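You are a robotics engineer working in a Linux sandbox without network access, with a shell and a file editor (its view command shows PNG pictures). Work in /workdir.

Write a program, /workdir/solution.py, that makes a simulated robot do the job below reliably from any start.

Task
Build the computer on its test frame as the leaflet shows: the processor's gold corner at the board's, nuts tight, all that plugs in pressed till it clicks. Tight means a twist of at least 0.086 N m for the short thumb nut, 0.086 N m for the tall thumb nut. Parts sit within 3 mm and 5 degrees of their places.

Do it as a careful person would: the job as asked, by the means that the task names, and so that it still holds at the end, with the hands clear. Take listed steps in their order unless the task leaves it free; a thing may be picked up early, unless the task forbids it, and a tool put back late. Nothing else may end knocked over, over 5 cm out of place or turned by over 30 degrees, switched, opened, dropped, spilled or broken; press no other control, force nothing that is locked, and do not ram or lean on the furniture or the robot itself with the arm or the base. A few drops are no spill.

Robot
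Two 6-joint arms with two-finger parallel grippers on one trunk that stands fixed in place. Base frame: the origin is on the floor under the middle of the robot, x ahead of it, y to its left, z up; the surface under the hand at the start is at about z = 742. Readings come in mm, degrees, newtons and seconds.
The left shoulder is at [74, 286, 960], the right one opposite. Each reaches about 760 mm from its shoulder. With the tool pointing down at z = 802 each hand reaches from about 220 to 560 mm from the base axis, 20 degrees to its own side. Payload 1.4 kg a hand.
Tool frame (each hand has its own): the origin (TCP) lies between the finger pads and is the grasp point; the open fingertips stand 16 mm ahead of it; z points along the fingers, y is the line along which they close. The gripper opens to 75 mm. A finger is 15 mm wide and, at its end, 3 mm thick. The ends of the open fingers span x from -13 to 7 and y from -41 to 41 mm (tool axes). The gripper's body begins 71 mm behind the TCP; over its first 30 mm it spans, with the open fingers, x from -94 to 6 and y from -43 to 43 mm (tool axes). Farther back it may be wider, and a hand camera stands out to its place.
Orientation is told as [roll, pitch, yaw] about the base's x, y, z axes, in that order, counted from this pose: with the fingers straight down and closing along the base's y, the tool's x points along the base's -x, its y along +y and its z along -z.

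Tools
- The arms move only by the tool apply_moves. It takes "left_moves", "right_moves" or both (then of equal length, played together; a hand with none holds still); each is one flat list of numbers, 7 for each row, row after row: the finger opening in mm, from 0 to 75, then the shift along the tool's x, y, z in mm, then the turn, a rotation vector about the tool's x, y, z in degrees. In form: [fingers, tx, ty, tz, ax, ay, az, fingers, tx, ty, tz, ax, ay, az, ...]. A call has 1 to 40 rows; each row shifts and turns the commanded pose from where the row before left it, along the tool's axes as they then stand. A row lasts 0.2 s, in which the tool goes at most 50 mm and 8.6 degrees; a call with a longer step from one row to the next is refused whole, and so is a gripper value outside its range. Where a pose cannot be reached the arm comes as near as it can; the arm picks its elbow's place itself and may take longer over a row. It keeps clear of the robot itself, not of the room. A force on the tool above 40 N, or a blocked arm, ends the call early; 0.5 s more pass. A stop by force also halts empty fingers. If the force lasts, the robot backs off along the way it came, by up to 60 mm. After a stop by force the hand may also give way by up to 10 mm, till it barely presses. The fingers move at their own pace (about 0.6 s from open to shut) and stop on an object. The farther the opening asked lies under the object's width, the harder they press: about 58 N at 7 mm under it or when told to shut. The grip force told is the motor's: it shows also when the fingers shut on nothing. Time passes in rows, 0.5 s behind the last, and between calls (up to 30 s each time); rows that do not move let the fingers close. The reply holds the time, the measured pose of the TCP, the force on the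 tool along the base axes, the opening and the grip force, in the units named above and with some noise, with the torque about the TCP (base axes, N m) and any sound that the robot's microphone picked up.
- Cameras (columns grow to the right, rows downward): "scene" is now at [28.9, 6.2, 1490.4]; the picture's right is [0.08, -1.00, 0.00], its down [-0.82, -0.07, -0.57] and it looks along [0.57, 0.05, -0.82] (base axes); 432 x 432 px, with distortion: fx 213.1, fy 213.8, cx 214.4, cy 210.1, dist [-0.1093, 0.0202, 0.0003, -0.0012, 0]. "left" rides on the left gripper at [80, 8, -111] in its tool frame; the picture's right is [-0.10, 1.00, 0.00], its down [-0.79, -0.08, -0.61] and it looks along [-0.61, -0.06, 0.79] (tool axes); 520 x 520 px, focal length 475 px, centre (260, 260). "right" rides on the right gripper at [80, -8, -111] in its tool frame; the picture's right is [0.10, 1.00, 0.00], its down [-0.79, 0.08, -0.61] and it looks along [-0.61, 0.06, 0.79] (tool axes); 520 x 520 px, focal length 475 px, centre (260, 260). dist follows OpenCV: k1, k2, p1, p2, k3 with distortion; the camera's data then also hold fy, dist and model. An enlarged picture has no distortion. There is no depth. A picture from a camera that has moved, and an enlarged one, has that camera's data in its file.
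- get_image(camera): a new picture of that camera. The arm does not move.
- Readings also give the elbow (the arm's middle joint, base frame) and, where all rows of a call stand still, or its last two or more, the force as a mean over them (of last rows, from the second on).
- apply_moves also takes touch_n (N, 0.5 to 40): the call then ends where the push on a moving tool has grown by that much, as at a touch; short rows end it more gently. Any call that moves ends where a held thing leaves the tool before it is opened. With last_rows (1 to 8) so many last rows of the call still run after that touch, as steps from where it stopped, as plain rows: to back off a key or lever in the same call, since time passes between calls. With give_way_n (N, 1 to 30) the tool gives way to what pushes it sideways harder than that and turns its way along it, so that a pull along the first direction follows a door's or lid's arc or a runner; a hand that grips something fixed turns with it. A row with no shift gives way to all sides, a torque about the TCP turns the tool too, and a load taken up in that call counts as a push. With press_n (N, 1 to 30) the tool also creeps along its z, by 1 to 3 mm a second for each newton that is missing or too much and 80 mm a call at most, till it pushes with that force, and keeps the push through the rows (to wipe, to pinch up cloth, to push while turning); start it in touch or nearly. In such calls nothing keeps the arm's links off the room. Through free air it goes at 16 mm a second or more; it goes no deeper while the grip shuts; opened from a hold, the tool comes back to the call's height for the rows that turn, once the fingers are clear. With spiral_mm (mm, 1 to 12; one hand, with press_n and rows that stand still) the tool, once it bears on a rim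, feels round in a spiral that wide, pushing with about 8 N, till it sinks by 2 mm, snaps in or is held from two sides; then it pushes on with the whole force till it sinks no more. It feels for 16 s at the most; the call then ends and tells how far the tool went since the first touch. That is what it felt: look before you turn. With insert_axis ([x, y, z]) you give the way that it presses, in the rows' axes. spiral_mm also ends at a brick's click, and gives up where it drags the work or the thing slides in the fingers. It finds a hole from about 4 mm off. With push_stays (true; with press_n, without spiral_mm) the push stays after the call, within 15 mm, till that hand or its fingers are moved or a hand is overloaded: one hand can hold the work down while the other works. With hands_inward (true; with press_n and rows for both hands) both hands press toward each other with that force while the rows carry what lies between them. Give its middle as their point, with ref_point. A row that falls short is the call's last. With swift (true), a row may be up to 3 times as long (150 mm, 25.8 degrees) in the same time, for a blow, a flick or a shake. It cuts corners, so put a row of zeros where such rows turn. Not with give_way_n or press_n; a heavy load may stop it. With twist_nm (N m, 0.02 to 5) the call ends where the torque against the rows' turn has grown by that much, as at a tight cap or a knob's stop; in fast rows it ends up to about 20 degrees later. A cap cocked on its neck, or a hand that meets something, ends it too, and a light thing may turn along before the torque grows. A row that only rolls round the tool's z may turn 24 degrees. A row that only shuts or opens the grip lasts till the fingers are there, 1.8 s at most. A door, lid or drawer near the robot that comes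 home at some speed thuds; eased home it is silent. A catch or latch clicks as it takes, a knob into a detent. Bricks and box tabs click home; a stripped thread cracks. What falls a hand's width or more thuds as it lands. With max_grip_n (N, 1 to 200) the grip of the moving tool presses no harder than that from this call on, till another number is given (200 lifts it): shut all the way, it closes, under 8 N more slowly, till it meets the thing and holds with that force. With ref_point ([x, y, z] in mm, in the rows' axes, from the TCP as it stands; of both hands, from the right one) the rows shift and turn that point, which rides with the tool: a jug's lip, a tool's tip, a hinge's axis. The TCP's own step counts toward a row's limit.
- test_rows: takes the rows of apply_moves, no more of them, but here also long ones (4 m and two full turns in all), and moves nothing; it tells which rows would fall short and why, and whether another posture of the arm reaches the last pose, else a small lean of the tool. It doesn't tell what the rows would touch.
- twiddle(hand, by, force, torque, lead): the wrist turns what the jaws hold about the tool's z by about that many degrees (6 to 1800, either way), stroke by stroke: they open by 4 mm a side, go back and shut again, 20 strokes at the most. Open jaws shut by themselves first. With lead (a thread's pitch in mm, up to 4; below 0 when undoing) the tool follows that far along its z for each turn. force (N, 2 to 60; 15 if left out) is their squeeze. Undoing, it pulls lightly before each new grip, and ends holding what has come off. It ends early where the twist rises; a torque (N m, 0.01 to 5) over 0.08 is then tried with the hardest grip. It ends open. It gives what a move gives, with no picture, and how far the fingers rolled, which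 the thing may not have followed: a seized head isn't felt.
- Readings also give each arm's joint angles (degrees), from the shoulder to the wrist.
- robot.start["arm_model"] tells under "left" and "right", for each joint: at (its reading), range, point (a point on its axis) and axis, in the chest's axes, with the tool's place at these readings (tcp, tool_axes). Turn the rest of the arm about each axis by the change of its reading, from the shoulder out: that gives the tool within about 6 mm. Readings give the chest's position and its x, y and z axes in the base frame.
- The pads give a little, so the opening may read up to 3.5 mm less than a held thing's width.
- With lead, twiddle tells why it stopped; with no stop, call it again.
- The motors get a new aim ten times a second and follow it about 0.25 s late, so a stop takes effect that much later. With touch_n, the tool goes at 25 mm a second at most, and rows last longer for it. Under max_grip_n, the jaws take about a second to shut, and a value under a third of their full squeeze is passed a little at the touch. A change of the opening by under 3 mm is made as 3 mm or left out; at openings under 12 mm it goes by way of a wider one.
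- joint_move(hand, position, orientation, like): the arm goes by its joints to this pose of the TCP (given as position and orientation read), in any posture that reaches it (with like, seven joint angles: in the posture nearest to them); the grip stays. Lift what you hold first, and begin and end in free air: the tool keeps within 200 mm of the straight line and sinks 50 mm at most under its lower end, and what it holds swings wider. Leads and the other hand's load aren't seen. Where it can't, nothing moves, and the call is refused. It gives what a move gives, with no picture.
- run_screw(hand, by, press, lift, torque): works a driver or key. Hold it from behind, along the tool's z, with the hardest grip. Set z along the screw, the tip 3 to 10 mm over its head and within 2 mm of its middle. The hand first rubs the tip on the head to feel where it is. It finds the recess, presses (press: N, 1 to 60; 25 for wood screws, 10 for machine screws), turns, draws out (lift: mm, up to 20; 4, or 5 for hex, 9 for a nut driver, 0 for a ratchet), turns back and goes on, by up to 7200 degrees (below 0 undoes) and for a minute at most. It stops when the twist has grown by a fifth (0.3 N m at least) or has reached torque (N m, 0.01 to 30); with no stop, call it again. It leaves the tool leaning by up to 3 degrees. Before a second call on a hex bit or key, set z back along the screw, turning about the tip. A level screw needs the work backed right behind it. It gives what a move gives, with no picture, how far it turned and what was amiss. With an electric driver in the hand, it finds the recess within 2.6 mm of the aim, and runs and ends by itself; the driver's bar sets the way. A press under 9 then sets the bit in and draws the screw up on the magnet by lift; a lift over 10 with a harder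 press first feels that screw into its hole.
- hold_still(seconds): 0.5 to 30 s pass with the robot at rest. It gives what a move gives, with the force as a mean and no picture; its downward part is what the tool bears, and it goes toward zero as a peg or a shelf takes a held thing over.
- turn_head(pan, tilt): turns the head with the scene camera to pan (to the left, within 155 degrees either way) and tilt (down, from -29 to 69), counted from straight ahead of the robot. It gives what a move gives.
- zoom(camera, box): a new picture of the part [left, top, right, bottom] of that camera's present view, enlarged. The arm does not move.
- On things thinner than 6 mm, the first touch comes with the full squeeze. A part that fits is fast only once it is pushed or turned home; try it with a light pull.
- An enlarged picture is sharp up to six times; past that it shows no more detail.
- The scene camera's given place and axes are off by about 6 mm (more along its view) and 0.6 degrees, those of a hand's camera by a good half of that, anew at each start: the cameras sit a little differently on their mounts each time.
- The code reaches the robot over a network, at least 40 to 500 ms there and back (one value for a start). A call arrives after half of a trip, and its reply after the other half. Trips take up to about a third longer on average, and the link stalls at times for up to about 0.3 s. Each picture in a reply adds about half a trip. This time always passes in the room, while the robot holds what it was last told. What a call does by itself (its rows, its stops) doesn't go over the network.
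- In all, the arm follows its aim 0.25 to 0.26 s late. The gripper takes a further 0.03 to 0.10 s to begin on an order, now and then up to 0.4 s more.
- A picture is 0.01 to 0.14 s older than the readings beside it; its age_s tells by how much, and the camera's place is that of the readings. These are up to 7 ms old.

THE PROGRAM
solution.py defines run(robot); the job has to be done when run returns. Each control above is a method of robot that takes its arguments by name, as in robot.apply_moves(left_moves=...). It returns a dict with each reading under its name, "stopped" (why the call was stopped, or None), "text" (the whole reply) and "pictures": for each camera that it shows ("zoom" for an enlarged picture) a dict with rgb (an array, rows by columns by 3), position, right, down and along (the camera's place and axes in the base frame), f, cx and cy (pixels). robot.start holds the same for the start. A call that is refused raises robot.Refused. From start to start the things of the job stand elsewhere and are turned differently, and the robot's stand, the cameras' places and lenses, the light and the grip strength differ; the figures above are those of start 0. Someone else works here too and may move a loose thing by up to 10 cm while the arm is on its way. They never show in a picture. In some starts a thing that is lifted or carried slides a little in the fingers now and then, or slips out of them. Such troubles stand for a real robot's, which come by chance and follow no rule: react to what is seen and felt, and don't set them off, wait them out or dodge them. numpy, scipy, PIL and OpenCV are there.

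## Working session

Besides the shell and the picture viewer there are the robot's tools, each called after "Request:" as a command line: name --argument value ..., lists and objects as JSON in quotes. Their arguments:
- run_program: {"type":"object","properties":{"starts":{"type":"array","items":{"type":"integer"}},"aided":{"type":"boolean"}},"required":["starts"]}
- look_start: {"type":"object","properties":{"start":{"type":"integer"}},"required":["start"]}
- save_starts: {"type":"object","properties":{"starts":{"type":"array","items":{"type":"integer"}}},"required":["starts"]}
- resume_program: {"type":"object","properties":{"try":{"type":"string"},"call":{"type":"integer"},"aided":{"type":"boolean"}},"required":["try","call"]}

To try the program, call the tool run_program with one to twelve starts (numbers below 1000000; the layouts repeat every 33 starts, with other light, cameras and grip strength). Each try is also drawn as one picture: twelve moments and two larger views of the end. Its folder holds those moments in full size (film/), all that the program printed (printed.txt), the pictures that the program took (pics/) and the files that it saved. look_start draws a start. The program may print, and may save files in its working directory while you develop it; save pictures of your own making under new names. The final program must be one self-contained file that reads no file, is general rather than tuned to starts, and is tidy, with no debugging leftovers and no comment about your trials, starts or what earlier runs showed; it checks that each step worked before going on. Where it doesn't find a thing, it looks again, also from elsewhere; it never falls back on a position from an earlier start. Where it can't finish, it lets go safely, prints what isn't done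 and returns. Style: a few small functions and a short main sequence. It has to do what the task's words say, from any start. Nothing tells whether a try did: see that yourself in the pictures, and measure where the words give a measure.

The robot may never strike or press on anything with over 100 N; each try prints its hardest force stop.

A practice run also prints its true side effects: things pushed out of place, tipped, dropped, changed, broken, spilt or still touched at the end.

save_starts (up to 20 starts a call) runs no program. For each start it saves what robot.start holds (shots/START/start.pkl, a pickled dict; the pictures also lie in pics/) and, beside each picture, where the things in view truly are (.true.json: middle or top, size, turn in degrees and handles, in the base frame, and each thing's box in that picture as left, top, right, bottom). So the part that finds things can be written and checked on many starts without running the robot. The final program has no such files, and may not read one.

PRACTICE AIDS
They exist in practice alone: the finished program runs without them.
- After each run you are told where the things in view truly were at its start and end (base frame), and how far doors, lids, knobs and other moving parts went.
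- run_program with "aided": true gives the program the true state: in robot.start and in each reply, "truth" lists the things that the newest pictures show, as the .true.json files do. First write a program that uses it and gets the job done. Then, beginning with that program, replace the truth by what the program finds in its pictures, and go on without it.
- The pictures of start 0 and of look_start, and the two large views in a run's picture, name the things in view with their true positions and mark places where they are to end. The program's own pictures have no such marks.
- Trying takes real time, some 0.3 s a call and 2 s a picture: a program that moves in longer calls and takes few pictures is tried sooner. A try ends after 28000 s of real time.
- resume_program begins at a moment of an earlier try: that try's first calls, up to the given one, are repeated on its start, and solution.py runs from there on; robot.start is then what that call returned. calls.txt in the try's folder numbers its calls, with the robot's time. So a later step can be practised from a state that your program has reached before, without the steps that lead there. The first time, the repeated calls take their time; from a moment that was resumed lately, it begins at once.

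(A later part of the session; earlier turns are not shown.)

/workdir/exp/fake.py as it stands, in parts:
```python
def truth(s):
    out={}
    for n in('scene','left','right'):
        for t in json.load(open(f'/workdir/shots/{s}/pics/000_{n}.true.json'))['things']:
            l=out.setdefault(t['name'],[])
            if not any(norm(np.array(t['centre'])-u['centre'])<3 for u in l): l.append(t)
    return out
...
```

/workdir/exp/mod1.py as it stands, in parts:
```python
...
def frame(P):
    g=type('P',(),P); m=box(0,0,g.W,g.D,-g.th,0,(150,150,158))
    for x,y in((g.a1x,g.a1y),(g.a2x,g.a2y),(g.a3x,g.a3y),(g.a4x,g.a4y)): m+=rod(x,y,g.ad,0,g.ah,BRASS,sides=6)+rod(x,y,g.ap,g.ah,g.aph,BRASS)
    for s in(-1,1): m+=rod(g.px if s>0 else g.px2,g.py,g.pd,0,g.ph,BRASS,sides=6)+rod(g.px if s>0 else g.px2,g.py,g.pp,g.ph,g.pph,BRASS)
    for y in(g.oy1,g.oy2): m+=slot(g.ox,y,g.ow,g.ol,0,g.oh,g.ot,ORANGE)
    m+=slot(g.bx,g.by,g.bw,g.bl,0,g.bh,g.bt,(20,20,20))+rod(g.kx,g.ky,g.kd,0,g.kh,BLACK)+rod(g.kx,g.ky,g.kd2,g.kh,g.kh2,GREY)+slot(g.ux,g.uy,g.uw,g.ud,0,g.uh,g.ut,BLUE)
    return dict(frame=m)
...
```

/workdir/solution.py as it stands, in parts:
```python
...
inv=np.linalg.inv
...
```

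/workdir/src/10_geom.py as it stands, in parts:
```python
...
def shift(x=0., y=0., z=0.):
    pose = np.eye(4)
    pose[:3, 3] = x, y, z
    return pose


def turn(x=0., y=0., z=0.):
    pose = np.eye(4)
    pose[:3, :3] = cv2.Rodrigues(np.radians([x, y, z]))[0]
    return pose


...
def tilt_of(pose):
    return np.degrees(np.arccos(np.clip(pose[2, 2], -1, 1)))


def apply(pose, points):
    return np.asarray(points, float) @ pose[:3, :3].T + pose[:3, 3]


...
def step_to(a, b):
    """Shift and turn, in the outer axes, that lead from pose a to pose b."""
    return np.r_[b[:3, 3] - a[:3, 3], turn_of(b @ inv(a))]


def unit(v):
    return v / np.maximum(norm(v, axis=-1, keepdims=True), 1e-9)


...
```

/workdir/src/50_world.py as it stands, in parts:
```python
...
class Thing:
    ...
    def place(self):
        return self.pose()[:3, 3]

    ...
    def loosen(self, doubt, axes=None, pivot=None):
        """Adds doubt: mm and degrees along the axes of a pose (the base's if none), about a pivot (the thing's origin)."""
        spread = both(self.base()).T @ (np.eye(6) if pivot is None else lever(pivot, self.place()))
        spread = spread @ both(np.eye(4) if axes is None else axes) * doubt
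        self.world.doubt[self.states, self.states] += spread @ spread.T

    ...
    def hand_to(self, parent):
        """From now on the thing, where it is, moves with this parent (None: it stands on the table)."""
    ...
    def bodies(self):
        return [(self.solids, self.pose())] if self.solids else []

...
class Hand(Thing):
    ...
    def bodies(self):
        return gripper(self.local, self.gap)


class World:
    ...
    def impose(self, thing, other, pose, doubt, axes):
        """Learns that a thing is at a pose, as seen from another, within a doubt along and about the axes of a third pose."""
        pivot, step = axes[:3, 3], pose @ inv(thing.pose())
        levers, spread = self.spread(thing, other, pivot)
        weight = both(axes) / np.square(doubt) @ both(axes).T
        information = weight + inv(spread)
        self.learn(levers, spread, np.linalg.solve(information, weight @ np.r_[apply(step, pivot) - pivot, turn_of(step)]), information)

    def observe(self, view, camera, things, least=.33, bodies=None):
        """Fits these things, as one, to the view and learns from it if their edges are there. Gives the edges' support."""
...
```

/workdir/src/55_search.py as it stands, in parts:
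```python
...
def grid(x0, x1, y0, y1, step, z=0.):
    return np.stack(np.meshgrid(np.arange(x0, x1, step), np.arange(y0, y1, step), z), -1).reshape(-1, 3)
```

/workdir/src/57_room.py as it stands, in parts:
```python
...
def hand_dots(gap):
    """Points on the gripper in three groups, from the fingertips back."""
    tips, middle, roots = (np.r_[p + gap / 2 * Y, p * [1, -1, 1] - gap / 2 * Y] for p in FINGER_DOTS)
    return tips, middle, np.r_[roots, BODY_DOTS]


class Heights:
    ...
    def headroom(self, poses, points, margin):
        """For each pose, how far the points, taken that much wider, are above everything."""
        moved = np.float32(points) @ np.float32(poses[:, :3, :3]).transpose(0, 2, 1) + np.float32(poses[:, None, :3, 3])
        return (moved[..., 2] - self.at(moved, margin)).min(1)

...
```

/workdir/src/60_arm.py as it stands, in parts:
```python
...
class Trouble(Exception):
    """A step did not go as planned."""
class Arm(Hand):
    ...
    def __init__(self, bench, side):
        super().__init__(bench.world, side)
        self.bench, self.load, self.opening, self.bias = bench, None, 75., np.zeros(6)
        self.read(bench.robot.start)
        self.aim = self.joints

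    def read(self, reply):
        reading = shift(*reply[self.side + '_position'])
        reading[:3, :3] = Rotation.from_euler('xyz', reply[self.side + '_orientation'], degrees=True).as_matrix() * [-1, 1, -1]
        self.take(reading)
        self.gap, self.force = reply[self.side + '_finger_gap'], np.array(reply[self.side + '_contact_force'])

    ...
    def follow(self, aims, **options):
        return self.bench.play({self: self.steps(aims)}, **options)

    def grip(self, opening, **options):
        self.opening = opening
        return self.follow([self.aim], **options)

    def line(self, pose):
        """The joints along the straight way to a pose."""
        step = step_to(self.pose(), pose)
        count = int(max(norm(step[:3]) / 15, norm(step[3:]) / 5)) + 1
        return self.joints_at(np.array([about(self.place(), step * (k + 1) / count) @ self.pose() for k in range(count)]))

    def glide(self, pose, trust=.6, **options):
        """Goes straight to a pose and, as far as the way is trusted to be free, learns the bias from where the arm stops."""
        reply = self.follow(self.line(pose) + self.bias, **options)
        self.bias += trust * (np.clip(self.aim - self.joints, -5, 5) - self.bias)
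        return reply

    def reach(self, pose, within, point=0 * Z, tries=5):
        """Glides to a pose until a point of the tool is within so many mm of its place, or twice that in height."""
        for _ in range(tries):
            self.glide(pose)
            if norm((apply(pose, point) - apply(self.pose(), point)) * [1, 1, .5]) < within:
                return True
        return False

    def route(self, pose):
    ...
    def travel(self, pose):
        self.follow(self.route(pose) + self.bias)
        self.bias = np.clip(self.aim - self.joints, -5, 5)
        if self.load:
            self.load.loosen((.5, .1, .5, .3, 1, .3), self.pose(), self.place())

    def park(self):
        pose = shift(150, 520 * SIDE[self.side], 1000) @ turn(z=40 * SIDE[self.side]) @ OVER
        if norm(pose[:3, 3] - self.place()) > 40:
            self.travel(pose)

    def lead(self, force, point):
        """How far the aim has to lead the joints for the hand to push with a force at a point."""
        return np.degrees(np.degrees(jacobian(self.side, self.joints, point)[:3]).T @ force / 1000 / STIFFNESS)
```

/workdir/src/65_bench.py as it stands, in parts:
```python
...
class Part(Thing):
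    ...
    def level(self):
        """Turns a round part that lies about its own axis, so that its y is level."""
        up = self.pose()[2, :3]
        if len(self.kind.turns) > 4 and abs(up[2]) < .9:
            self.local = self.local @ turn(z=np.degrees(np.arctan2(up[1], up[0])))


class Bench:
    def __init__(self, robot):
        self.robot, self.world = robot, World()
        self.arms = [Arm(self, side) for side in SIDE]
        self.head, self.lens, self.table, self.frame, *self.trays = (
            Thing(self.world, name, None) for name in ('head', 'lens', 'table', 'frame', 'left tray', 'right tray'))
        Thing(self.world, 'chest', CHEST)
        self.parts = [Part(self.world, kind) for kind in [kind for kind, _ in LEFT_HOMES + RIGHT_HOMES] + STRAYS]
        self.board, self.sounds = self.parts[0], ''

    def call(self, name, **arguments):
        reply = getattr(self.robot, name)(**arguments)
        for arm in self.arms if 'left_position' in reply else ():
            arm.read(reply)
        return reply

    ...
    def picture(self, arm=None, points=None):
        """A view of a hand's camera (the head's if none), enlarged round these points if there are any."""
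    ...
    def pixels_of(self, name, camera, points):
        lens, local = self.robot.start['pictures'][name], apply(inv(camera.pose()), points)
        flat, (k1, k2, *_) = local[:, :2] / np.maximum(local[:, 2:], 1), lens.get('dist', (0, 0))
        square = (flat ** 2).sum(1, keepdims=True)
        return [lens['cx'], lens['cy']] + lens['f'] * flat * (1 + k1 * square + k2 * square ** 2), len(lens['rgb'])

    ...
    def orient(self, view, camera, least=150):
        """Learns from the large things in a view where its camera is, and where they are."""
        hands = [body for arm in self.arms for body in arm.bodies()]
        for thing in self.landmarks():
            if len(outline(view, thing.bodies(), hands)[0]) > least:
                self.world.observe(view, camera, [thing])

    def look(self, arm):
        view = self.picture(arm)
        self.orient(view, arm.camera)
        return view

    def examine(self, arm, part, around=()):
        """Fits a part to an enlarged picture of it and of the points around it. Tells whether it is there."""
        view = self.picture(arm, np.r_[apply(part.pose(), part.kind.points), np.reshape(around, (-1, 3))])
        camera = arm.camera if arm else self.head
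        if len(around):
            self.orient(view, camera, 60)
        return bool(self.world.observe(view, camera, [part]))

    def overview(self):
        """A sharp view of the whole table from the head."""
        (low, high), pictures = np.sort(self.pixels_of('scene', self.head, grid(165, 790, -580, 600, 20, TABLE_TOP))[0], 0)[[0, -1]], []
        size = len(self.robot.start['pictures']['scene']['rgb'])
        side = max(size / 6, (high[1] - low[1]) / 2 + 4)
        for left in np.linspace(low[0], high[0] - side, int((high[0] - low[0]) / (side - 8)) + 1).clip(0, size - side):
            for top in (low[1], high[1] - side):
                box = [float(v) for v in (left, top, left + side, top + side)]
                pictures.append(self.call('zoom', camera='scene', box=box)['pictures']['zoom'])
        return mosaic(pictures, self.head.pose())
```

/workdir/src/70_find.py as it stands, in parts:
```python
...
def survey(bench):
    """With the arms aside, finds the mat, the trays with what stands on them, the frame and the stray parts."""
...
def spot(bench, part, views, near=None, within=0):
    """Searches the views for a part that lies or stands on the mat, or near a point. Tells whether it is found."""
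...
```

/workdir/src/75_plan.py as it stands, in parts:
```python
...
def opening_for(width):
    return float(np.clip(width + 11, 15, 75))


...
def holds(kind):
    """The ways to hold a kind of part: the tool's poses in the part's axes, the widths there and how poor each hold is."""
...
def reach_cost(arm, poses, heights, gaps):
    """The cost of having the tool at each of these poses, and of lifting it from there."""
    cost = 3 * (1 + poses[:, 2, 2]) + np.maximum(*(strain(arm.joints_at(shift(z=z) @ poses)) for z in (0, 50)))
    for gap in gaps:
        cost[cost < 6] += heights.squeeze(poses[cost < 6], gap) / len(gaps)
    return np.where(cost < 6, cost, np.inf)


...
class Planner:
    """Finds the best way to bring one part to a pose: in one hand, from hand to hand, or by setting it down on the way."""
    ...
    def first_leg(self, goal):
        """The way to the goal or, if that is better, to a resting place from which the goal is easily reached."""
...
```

```bash
cd /workdir && cat > src/80_skills.py <<'E'


# ---------------------------------------------------------------- taking parts, passing them on and setting them down

def only(bench, arm):
    """Gets the other arm out of this one's way."""
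    for other in bench.arms:
        if other is not arm:
            other.park()


def viewpoints(bench, point, count):
    """An arm and tool poses from which its camera sees a point, from well different sides."""
    poses = np.array([shift(*point) @ turn(z=yaw) @ turn(x=sway) @ turn(y=pitch) @ OVER @ shift(-ahead, 0, -back)
                      for yaw in range(0, 360, 20) for sway in (-30, 0, 30) for pitch in (-40, -20, 0, 20)
                      for ahead, back in ((10, 70), (-10, 130))])
    heights, found = bench.heights(*bench.arms), []
    for arm in bench.arms:
        eyes = (poses @ arm.camera.local)[:, :3, 3] - point
        sight = point + unit(eyes)[:, None] * np.arange(25, 140, 3)[:, None]
        cost = reach_cost(arm, shift(z=-20) @ poses, heights, [75]) + norm(eyes, axis=1) / 60 + 3 * (.7 - unit(eyes)[:, 2]).clip(0)
        cost += 4 * (heights.at(sight, 4) > sight[..., 2]).any(1)
        total, chosen = 0, []
        for _ in range(count):
            total, chosen = total + cost.min(), chosen + [poses[cost.argmin()]]
            cost = cost + 12 * (unit(eyes) @ unit(eyes[cost.argmin()]) - .4).clip(0)
        found.append((total, arm, chosen))
    total, arm, chosen = min(found, key=lambda f: f[0])
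    if not np.isfinite(total):
        raise Trouble('no hand can look there')
    return arm, chosen


def inspect(bench, part):
    """Looks at a stray part from two sides and finds anew how it lies. Tells whether it is there."""
    middle, size, views = part.middle(), norm(np.ptp(part.kind.points, axis=0)), []
    arm, poses = viewpoints(bench, middle, 2)
    only(bench, arm)
    arm.opening = 75
    for pose in poses:
        arm.travel(pose)
        bench.look(arm)
        views.append(bench.picture(arm, middle + (size / 2 + 18) * np.r_[np.eye(3), -np.eye(3)]))
    if not spot(bench, part, views, middle, 18):
        return False
    part.stray = False
    return bool(bench.world.observe(views[-1], arm.camera, [part]))


def close_on(bench, part, hold):
    """Shuts the fingers on a part, which from then on moves with the hand."""
    arm = hold.arm
    arm.grip(0)
    if not hold.width - 3.6 < arm.gap < hold.width + 1.5:
        raise Trouble(f'the fingers missed the {part.name}')
    part.hand_to(arm)
    part.loosen((.3, 2, .3, 3, 1, 3), arm.pose(), arm.place())
    bench.world.impose(part, arm, arm.pose() @ inv(hold.tool), (50, .15, 50, .4, 50, .4), arm.pose() @ shift(z=8))
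    arm.load = part


def take(bench, part, hold):
    """Picks a part up."""
    arm = hold.arm

    def grasp(height):
        return shift(z=height) @ part.pose() @ hold.tool

    only(bench, arm)
    arm.opening = opening_for(hold.width)
    tips = np.concatenate(hand_dots(arm.opening)[:2])
    above = 3 - bench.heights(*bench.arms).headroom(grasp(0)[None], tips, 6)[0].clip(max=0)
    arm.travel(grasp(above + 25))
    bench.look(arm)
    if not bench.examine(arm, part):
        raise Trouble(f'the {part.name} is not where it was')
    arm.glide(grasp(above))
    bench.examine(arm, part)
    arm.reach(grasp(above), 2.5, TIP * Z, 3)
    arm.reach(grasp(0), 1.3, TIP * Z, 3)
    bench.examine(arm, part)
    arm.reach(grasp(0), 1.3, TIP * Z, 2)
    close_on(bench, part, hold)
    arm.glide(shift(z=45) @ arm.pose(), 1)


def pass_on(bench, part, hold, meeting):
    """Passes a part from the hand that holds it to the other."""
    giver, taker = part.parent, hold.arm
    giver.travel(meeting @ inv(part.local))
    bench.examine(giver, part)
    taker.opening = opening_for(hold.width)
    taker.travel(part.pose() @ hold.tool @ shift(z=-100))
    for back in (45, 22, 0):
        taker.glide(part.pose() @ hold.tool @ shift(z=-back))
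        bench.examine(taker, part)
    taker.reach(part.pose() @ hold.tool, 1.3, TIP * Z, 3)
    close_on(bench, part, hold)
    giver.load = None
    giver.grip(opening_for(giver.gap + 1))
    giver.glide(giver.pose() @ shift(z=-100))
    giver.park()


def let_go(bench, part, parent):
    """Opens the hand without a push on the part, which stays on the parent, and draws the hand up."""
    arm = part.parent
    arm.follow([arm.joints + arm.bias])
    part.hand_to(parent)
    part.loosen((.7, .7, .7, 1.5, 1.5, 1.5))
    arm.load = None
    arm.grip(opening_for(arm.gap + 1))
    arm.glide(shift(z=50) @ arm.pose(), 1)


def set_down(bench, part, pose):
    arm = part.parent
    arm.travel(shift(z=25) @ pose @ inv(part.local))
    bench.look(arm)
    bench.examine(arm, part)
    arm.glide(shift(z=6) @ pose @ inv(part.local))
    arm.glide(shift(z=-2) @ pose @ inv(part.local), 0)
    let_go(bench, part, None)
    part.loosen((2, 2, 1, 3, 3, 3))
    part.stray = not bench.examine(arm, part)


def fetch(bench, part, way):
    take(bench, part, way.holds[0])
    if way.meeting is not None:
        pass_on(bench, part, way.holds[1], way.meeting)


# ---------------------------------------------------------------- fitting parts

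def insert(bench, part, parent, seat):
    """Lowers a held part into the mouth of its seat."""
    arm, entry = part.parent, part.kind.entry

    def tool(height):
        return parent.pose() @ shift(z=height) @ seat @ inv(part.local)

    def offset():
        return step_to(seat, inv(parent.pose()) @ part.pose())

    def watch():
        bench.examine(arm, part, apply(parent.pose() @ seat, grid(-25, 26, -25, 26, 50)))
        note('  off', offset())

    arm.travel(tool(entry + 20))
    bench.look(arm)
    bench.examine(arm, part)
    for attempt in range(6):
        arm.glide(tool(entry + 4))
        watch()
        arm.reach(tool(entry + 2), .8, part.local[:3, 3], 3)
        note('  aligned', offset())
        arm.push(tool(0), 3)
        note('  pecked', offset())
        part.loosen((.3, .1, .5, .3, 1, .3), arm.pose(), arm.place())
        watch()
        if offset()[2] < entry - min(3, entry / 2):
            return
    raise Trouble(f'the {part.name} did not go into its seat')


def press(bench, part, parent, seat):
    arm = part.parent
    for force in (8, 14, 20, 26):
        reply = arm.push(arm.pose(), force, part.place())
        note('  pressed', force, step_to(seat, inv(parent.pose()) @ part.pose()))
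        if 'click' in reply['text']:
            return True
    return False


def tighten(bench, part):
    """Turns a nut down on its post until it is tight."""
    top = part.kind.points[:, 2].max()
    heights, found = bench.heights(part, *bench.arms), []
    poses = np.array([part.pose() @ shift(z=top - 8 + TIP) @ turn(z=a) @ OVER for a in range(0, 360, 10)])
    for arm in bench.arms:
        cost = reach_cost(arm, poses, heights, [26])
        sweep = np.max([np.roll(cost, k) for k in range(-5, 6)], 0)
        found.append((sweep.min(), arm, poses[sweep.argmin()]))
    cost, arm, pose = min(found, key=lambda f: f[0])
    note('  tighten', cost, arm.side)
    if not np.isfinite(cost):
        raise Trouble(f'no hand can turn the {part.name}')
    only(bench, arm)
    tool, arm.opening = inv(part.pose()) @ pose, 27
    arm.travel(shift(z=30) @ pose)
    bench.look(arm)
    bench.examine(arm, part)
    arm.glide(shift(z=11) @ part.pose() @ tool)
    bench.examine(arm, part)
    arm.reach(part.pose() @ tool, 1, TIP * Z, 3)
    for _ in range(3):
        reply = bench.call('twiddle', hand=arm.side, by=1800, force=15, torque=.12, lead=1.)
        note('  twiddled', inv(part.parent.pose() @ part.local) @ arm.pose() @ [0, 0, TIP, 1])
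        arm.aim = arm.joints + arm.bias
        bench.examine(arm, part)
        if 'tight' in reply['text'] or 'twist' in reply['text']:
            break
    arm.glide(shift(z=40) @ arm.pose(), 1)
E
cat > src/90_main.py <<'E'


# ---------------------------------------------------------------- the job

def mount(bench, kind, on_board, seat):
    parent = bench.board if on_board else bench.frame
    part = next(part for part in bench.parts if part.kind is kind and not part.fitted)
    for _ in range(3):
        if part.stray and not inspect(bench, part):
            raise Trouble('not found')
        part.level()
        goal = parent.pose() @ seat
        way = Planner(bench, part).first_leg(goal)
        note('way', [(h.arm.side, h.width, h.tool[:3, 3], round(180 - tilt_of(part.pose() @ h.tool))) for h in way.holds], way.cost, way.goal[:3, 3])
        fetch(bench, part, way)
        if norm(way.goal[:3, 3] - goal[:3, 3]) < 1:
            break
        set_down(bench, part, way.goal)
    seat = seat @ inv(goal) @ way.goal
    insert(bench, part, parent, seat)
    if kind not in (BOARD, SHORT_NUT, TALL_NUT):
        press(bench, part, parent, seat)
    arm = part.parent
    let_go(bench, part, parent)
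    bench.look(arm)
    bench.examine(arm, part)
    note('  seated', step_to(seat, part.local))
    part.fitted = True
    if kind in (SHORT_NUT, TALL_NUT):
        tighten(bench, part)
E
python - <<'E'
s=open('/workdir/src/60_arm.py').read()
s=s.replace('''        """Glides to a pose until a point of the tool is within so many mm of its place, or twice that in height."""
        for _ in range(tries):
            self.glide(pose)
            if norm((apply(pose, point) - apply(self.pose(), point)) * [1, 1, .5]) < within:
                return True
        return False
''','''        """Glides to a pose until a point of the tool is within so many mm of its place, or a little more in height."""
        for left in range(tries, -1, -1):
            if norm((apply(pose, point) - apply(self.pose(), point)) * [1, 1, .7]) < within:
                return True
            if left:
                self.glide(pose)
        return False

    def push(self, pose, force, point=None):
        """Goes straight to a pose and there presses down with a force, at a point of what it holds."""
        way = self.line(pose) + self.bias
        start = self.aim if len(way) == 1 else way[-1]
        return self.follow(np.r_[way[:-1], np.linspace(start, way[-1] + self.lead(-force * Z, point), 5)[1:]])
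''')
open('/workdir/src/60_arm.py','w').write(s)
s=open('/workdir/src/65_bench.py').read()
s=s.replace("        self.board, self.sounds = self.parts[0], ''\n","""        self.board = self.parts[0]
        self.lenses = {name: {**picture, 'size': len(picture['rgb'])} for name, picture in robot.start['pictures'].items()}
""")
s=s.replace("lens, local = self.robot.start['pictures'][name], apply","lens, local = self.lenses[name], apply").replace("len(lens['rgb'])","lens['size']").replace("size = len(self.robot.start['pictures']['scene']['rgb'])","size = self.lenses['scene']['size']")
s=s.replace("self.head, self.lens, self.table","self.head, self.table").replace("('head', 'lens', 'table'","('head', 'table'")
s=s.replace("""        self.orient(view, arm.camera)
        return view
""","""        self.orient(view, arm.camera)
        if not arm.load and arm.gap > 14 and arm.checks < 6:
            arm.checks += bool(self.world.observe(view, arm.camera, [arm], bodies=arm.bodies()[:2]))
        return view
""")
open('/workdir/src/65_bench.py','w').write(s)
s=open('/workdir/src/60_arm.py').read()
s=s.replace("self.bench, self.load, self.opening, self.bias = bench, None, 75., np.zeros(6)","self.bench, self.load, self.opening, self.bias, self.checks = bench, None, 75., np.zeros(6), 0")
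open('/workdir/src/60_arm.py','w').write(s)
E
cat > exp/dev.py <<'E'


# ================= development shim (not part of the final program)
import pickle, time, traceback, base64, zlib, io, sys
np.set_printoptions(precision=1, suppress=True, linewidth=250)
class DEV: calls=0; seen=[]; trace=open('trace.txt','w'); now=0; truth={}; bench=None
def note(*a):
    print('%d t%.0f'%(DEV.calls,DEV.now),*[round(x,2) if isinstance(x,float) else x for x in a],file=DEV.trace,flush=True)
_call=Bench.call
def _logged(self,name,**k):
    DEV.calls+=1; r=_call(self,name,**k); DEV.now=r.get('time_s',DEV.now)
    if 'left_position' in r:
        extra=[l for l in r['text'].split('\n') if l and not l.startswith(('time_s','left_','right_','chest','head'))]
        arms=[a for a in self.arms if a.side+'_moves' in k or k.get('hand')==a.side]
        note('   .',name[:5],*['%s n%d p%s F%s g%.1f d%s'%(a.side[0],len(k.get(a.side+'_moves',[]))//7,a.place(),a.force,a.gap,a.aim-a.joints) if 0 else '%s n%d p%s F%s g%.1f'%(a.side[0],len(k.get(a.side+'_moves',[]))//7,a.place(),a.force,a.gap) for a in arms],*extra)
    for t in r.get('truth') or []: DEV.truth.setdefault(t['name'],[]).append((DEV.calls,t))
    return r
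Bench.call=_logged
_picture=Bench.picture
def _pic(self,*a,**k):
    v=_picture(self,*a,**k); v.call=DEV.calls; return v
Bench.picture=_pic
_observe=World.observe
def _obs(self,view,camera,things,*a,**k):
    before=inv(camera.pose())@things[0].pose(); t=time.time(); s=_observe(self,view,camera,things,*a,**k)
    after=inv(camera.pose())@things[0].pose(); step=step_to(camera.pose()@before,camera.pose()@after)
    note('   ~',getattr(view,'call',0),things[0].name,s if s is None else round(float(s),2),step,'%.1fs'%(time.time()-t))
    DEV.seen.append(dict(call=getattr(view,'call',0),name=things[0].name,support=s,camera=camera.pose(),poses=[(t.name,t.pose()) for t in self.things if t.solids],hands=[(t.pose(),t.gap) for t in self.things if isinstance(t,Hand)],pose=things[0].pose()))
    return s
World.observe=_obs
def save_state(bench,tag):
    th=bench.world.things; ix={id(t):i for i,t in enumerate(th)}
    st=dict(calls=DEV.calls,doubt=bench.world.doubt,lenses={n:{k:v for k,v in l.items() if k!='rgb'} for n,l in bench.lenses.items()},
        things=[{k:(('T',ix[id(v)]) if isinstance(v,Thing) else v) for k,v in vars(t).items() if k not in('world','bench','kind','solids','states')}|{'has':bool(t.solids)} for t in th],
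        extra={k:v for k,v in vars(bench).items() if isinstance(v,(int,float,str,bool))})
    pickle.dump(st,open('state_%s.pkl'%tag,'wb')); note('STATE',tag)
def restore_state(robot,st):
    robot.start.setdefault('pictures',{}); bench=Bench(robot); th=bench.world.things; bench.lenses=st['lenses']; bench.world.doubt=st['doubt'].copy(); DEV.calls=st['calls']; vars(bench).update(st['extra'])
    shapes={'table':TABLE,'frame':FRAME,'left tray':LEFT_TRAY,'right tray':RIGHT_TRAY,'chest':CHEST}
    for t,d in zip(th,st['things']):
        for k,v in d.items():
            if k=='has': t.solids=(t.kind.solids if isinstance(t,Part) else shapes[t.name]) if v else None
            else: setattr(t,k,th[v[1]] if isinstance(v,tuple) and v[0]=='T' else v)
    return bench
def finish():
    pickle.dump(dict(seen=DEV.seen,truth=DEV.truth),open('seen.pkl','wb'))
E
cat > exp/build.py <<'E'
# build.py script.py [run tag]  -> solution.py (dev build; with a saved state embedded for resume)
import sys,glob,base64,zlib,pickle
s=''.join(open(f).read() for f in sorted(glob.glob('/workdir/src/[0-9]*.py')))
if len(sys.argv)>1:
    s+=open('/workdir/exp/dev.py').read()+'\nSTATE=None\n'
    if len(sys.argv)>2:
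        raw=open(f'/workdir/runs/{sys.argv[2]}/state_{sys.argv[3]}.pkl','rb').read(); print('resume at call',pickle.loads(raw)['calls'])
        s+='STATE=pickle.loads(zlib.decompress(base64.b64decode(%r))); TAG=%r\n'%(base64.b64encode(zlib.compress(raw)).decode(),sys.argv[3])
    s+=open(sys.argv[1]).read()
compile(s,'solution.py','exec'); open('/workdir/solution.py','w').write(s)
E
cat > exp/r1.py <<'E'
def run(robot):
    try:
        bench=Bench(robot); survey(bench); save_state(bench,'s')
        # touch test: fingertips on the frame's plate
        arm=bench.arms[0]; arm.opening=30
        P=lambda z: shift(*apply(bench.frame.pose(),(-50,-20,0)))@shift(z=z+TIP)@turn(z=-30)@OVER
        arm.travel(P(40)); bench.look(arm); arm.glide(P(10)); bench.look(arm)
        for z in (4,1,-2,-5,-8):
            arm.glide(P(z),0 if z<4 else .6); bench.look(arm); note('touch',z,(inv(bench.frame.pose())@arm.pose()@[0,0,TIP,1])[:3],tilt_of(arm.pose()))
        arm.glide(P(30),1)
        for i,step in enumerate(STEPS[:4]):
            note('STEP',i,step[0].name); save_state(bench,str(i))
            mount(bench,*step)
    except Exception:
        print(traceback.format_exc()[-700:])
    finish()
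E
python exp/build.py exp/r1.py
```

```text
(no output)
```

Request:
run_program --starts '[0,2]' --aided true

```text
start 0: the program ran to its end; ended at 152 s after 113 calls; force stops 0; side effects: wpc nut1 is still touched; picture: runs/014_start0/film.png
truly, at the start (base frame, mm): test frame middle [434.0, 8.0, 758.0], turned -88.0 degrees; main board middle [531.0, 303.0, 779.0], turned -87.0 degrees; processor middle [304.0, 235.0, 758.0], turned 3.0 degrees; finned cooler middle [246.0, 104.0, 759.0], turned -43.0 degrees; power supply middle [370.0, -347.0, 788.0], turned -89.0 degrees; tall thumb nut middle [427.0, 414.0, 752.0], turned 89.0 degrees; memory module middle [434.0, -189.0, 766.0], turned -91.0 degrees; solid state drive middle [579.0, -192.0, 798.0], turned -91.0 degrees; aerial middle [592.0, -298.0, 802.0], turned -91.0 degrees; tall thumb nut middle [386.0, 284.0, 754.0], turned -167.0 degrees; memory module middle [433.0, -231.0, 766.0], turned -91.0 degrees; solid state drive middle [578.0, -237.0, 798.0], turned -91.0 degrees; aerial middle [591.0, -353.0, 802.0], turned -91.0 degrees; graphics card middle [432.0, -278.0, 782.0], turned -91.0 degrees; cooler fan middle [298.0, -266.0, 755.0], turned -143.0 degrees; beeper middle [614.0, 121.0, 748.0], turned -38.0 degrees
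truly, at the end (base frame, mm): test frame middle [434.0, 8.0, 758.0], turned -88.0 degrees; main board middle [437.0, 49.0, 779.0], turned -88.0 degrees; processor middle [304.0, 235.0, 758.0], turned 3.0 degrees; finned cooler middle [246.0, 104.0, 759.0], turned -43.0 degrees; power supply middle [370.0, -347.0, 788.0], turned -89.0 degrees; tall thumb nut middle [427.0, 414.0, 752.0], turned 78.0 degrees; memory module middle [434.0, -189.0, 766.0], turned -91.0 degrees; solid state drive middle [579.0, -192.0, 798.0], turned -91.0 degrees; aerial middle [592.0, -298.0, 802.0], turned -91.0 degrees; short thumb nut middle [512.0, 129.0, 781.0], turned 129.0 degrees; tall thumb nut middle [386.0, 284.0, 754.0], turned -167.0 degrees; memory module middle [433.0, -231.0, 766.0], turned -91.0 degrees; solid state drive middle [578.0, -237.0, 798.0], turned -91.0 degrees; aerial middle [591.0, -353.0, 802.0], turned -91.0 degrees; graphics card middle [432.0, -278.0, 782.0], turned -91.0 degrees; cooler fan middle [298.0, -266.0, 755.0], turned -143.0 degrees
Traceback (most recent call last):
  File "solution.py", line 1593, in run
    mount(bench,*step)
    ~~~~~^^^^^^^^^^^^^
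  File "solution.py", line 1522, in mount
    insert(bench, part, parent, seat)
    ~~~~~~^^^^^^^^^^^^^^^^^^^^^^^^^^^
  File "solution.py", line 1461, in insert
    raise Trouble(f'the {part.name} did not go into its seat')
<run_path>.Trouble: the short thumb nut did not go into its seat

start 2: the program ran to its end; ended at 14 s after 14 calls; force stops 0; side effects: none; picture: runs/014_start2/film.png
truly, at the start (base frame, mm): test frame middle [429.0, 19.0, 758.0], turned 83.0 degrees; main board middle [428.0, 312.0, 779.0], turned -91.0 degrees; processor middle [197.0, 261.0, 758.0], turned -1.0 degrees; finned cooler middle [207.0, -175.0, 765.0], turned -46.0 degrees; power supply middle [390.0, -354.0, 788.0], turned -90.0 degrees; short thumb nut middle [223.0, 408.0, 756.0], turned -171.0 degrees; tall thumb nut middle [304.0, 390.0, 769.0], turned -91.0 degrees; memory module middle [375.0, -192.0, 766.0], turned -90.0 degrees; solid state drive middle [520.0, -193.0, 798.0], turned -90.0 degrees; aerial middle [535.0, -298.0, 802.0], turned -90.0 degrees; tall thumb nut middle [305.0, 309.0, 755.0], turned -177.0 degrees; memory module middle [375.0, -234.0, 766.0], turned -90.0 degrees; solid state drive middle [520.0, -238.0, 798.0], turned -90.0 degrees; aerial middle [535.0, -353.0, 802.0], turned -90.0 degrees; graphics card middle [375.0, -281.0, 782.0], turned -90.0 degrees; cooler fan middle [188.0, -359.0, 754.0], turned -103.0 degrees
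truly, at the end (base frame, mm): test frame middle [429.0, 19.0, 758.0], turned 83.0 degrees; main board middle [428.0, 312.0, 779.0], turned -91.0 degrees; processor middle [197.0, 261.0, 758.0], turned -1.0 degrees; finned cooler middle [207.0, -175.0, 765.0], turned -46.0 degrees; power supply middle [390.0, -354.0, 788.0], turned -90.0 degrees; short thumb nut middle [223.0, 408.0, 756.0], turned -171.0 degrees; tall thumb nut middle [304.0, 390.0, 769.0], turned -91.0 degrees; memory module middle [375.0, -192.0, 766.0], turned -90.0 degrees; solid state drive middle [520.0, -193.0, 798.0], turned -90.0 degrees; aerial middle [535.0, -298.0, 802.0], turned -90.0 degrees; tall thumb nut middle [305.0, 309.0, 755.0], turned -177.0 degrees; memory module middle [375.0, -234.0, 766.0], turned -90.0 degrees; solid state drive middle [520.0, -238.0, 798.0], turned -90.0 degrees; aerial middle [535.0, -353.0, 802.0], turned -90.0 degrees; graphics card middle [375.0, -281.0, 782.0], turned -90.0 degrees; cooler fan middle [188.0, -359.0, 754.0], turned -103.0 degrees
); arm.glide(P(10)); bench.look(arm)
    ~~~~~~~~~~^^^^^^^
  File "solution.py", line 938, in travel
    self.follow(self.route(pose) + self.bias)
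                ~~~~~~~~~~^^^^^^
  File "solution.py", line 935, in route
    return np.clip(np.r_[self.line(poses[0]), over, self.joints_at(np.array(down))], RANGES[:, 0], RANGES[:, 1])
                                                    ~~~~~~~~~~~~~~^^^^^^^^^^^^^^^^
  File "solution.py", line 614, in joints_at
    plain = inv(about(0 * Z, play)) @ poses
            ~~~~~~~~~~~~~~~~~~~~~~~~^~~~~~~
ValueError: matmul: Input operand 1 has a mismatch in its core dimension 0, with gufunc signature (n?,k),(k,m?)->(n?,m?) (size 0 is different from 4)
```

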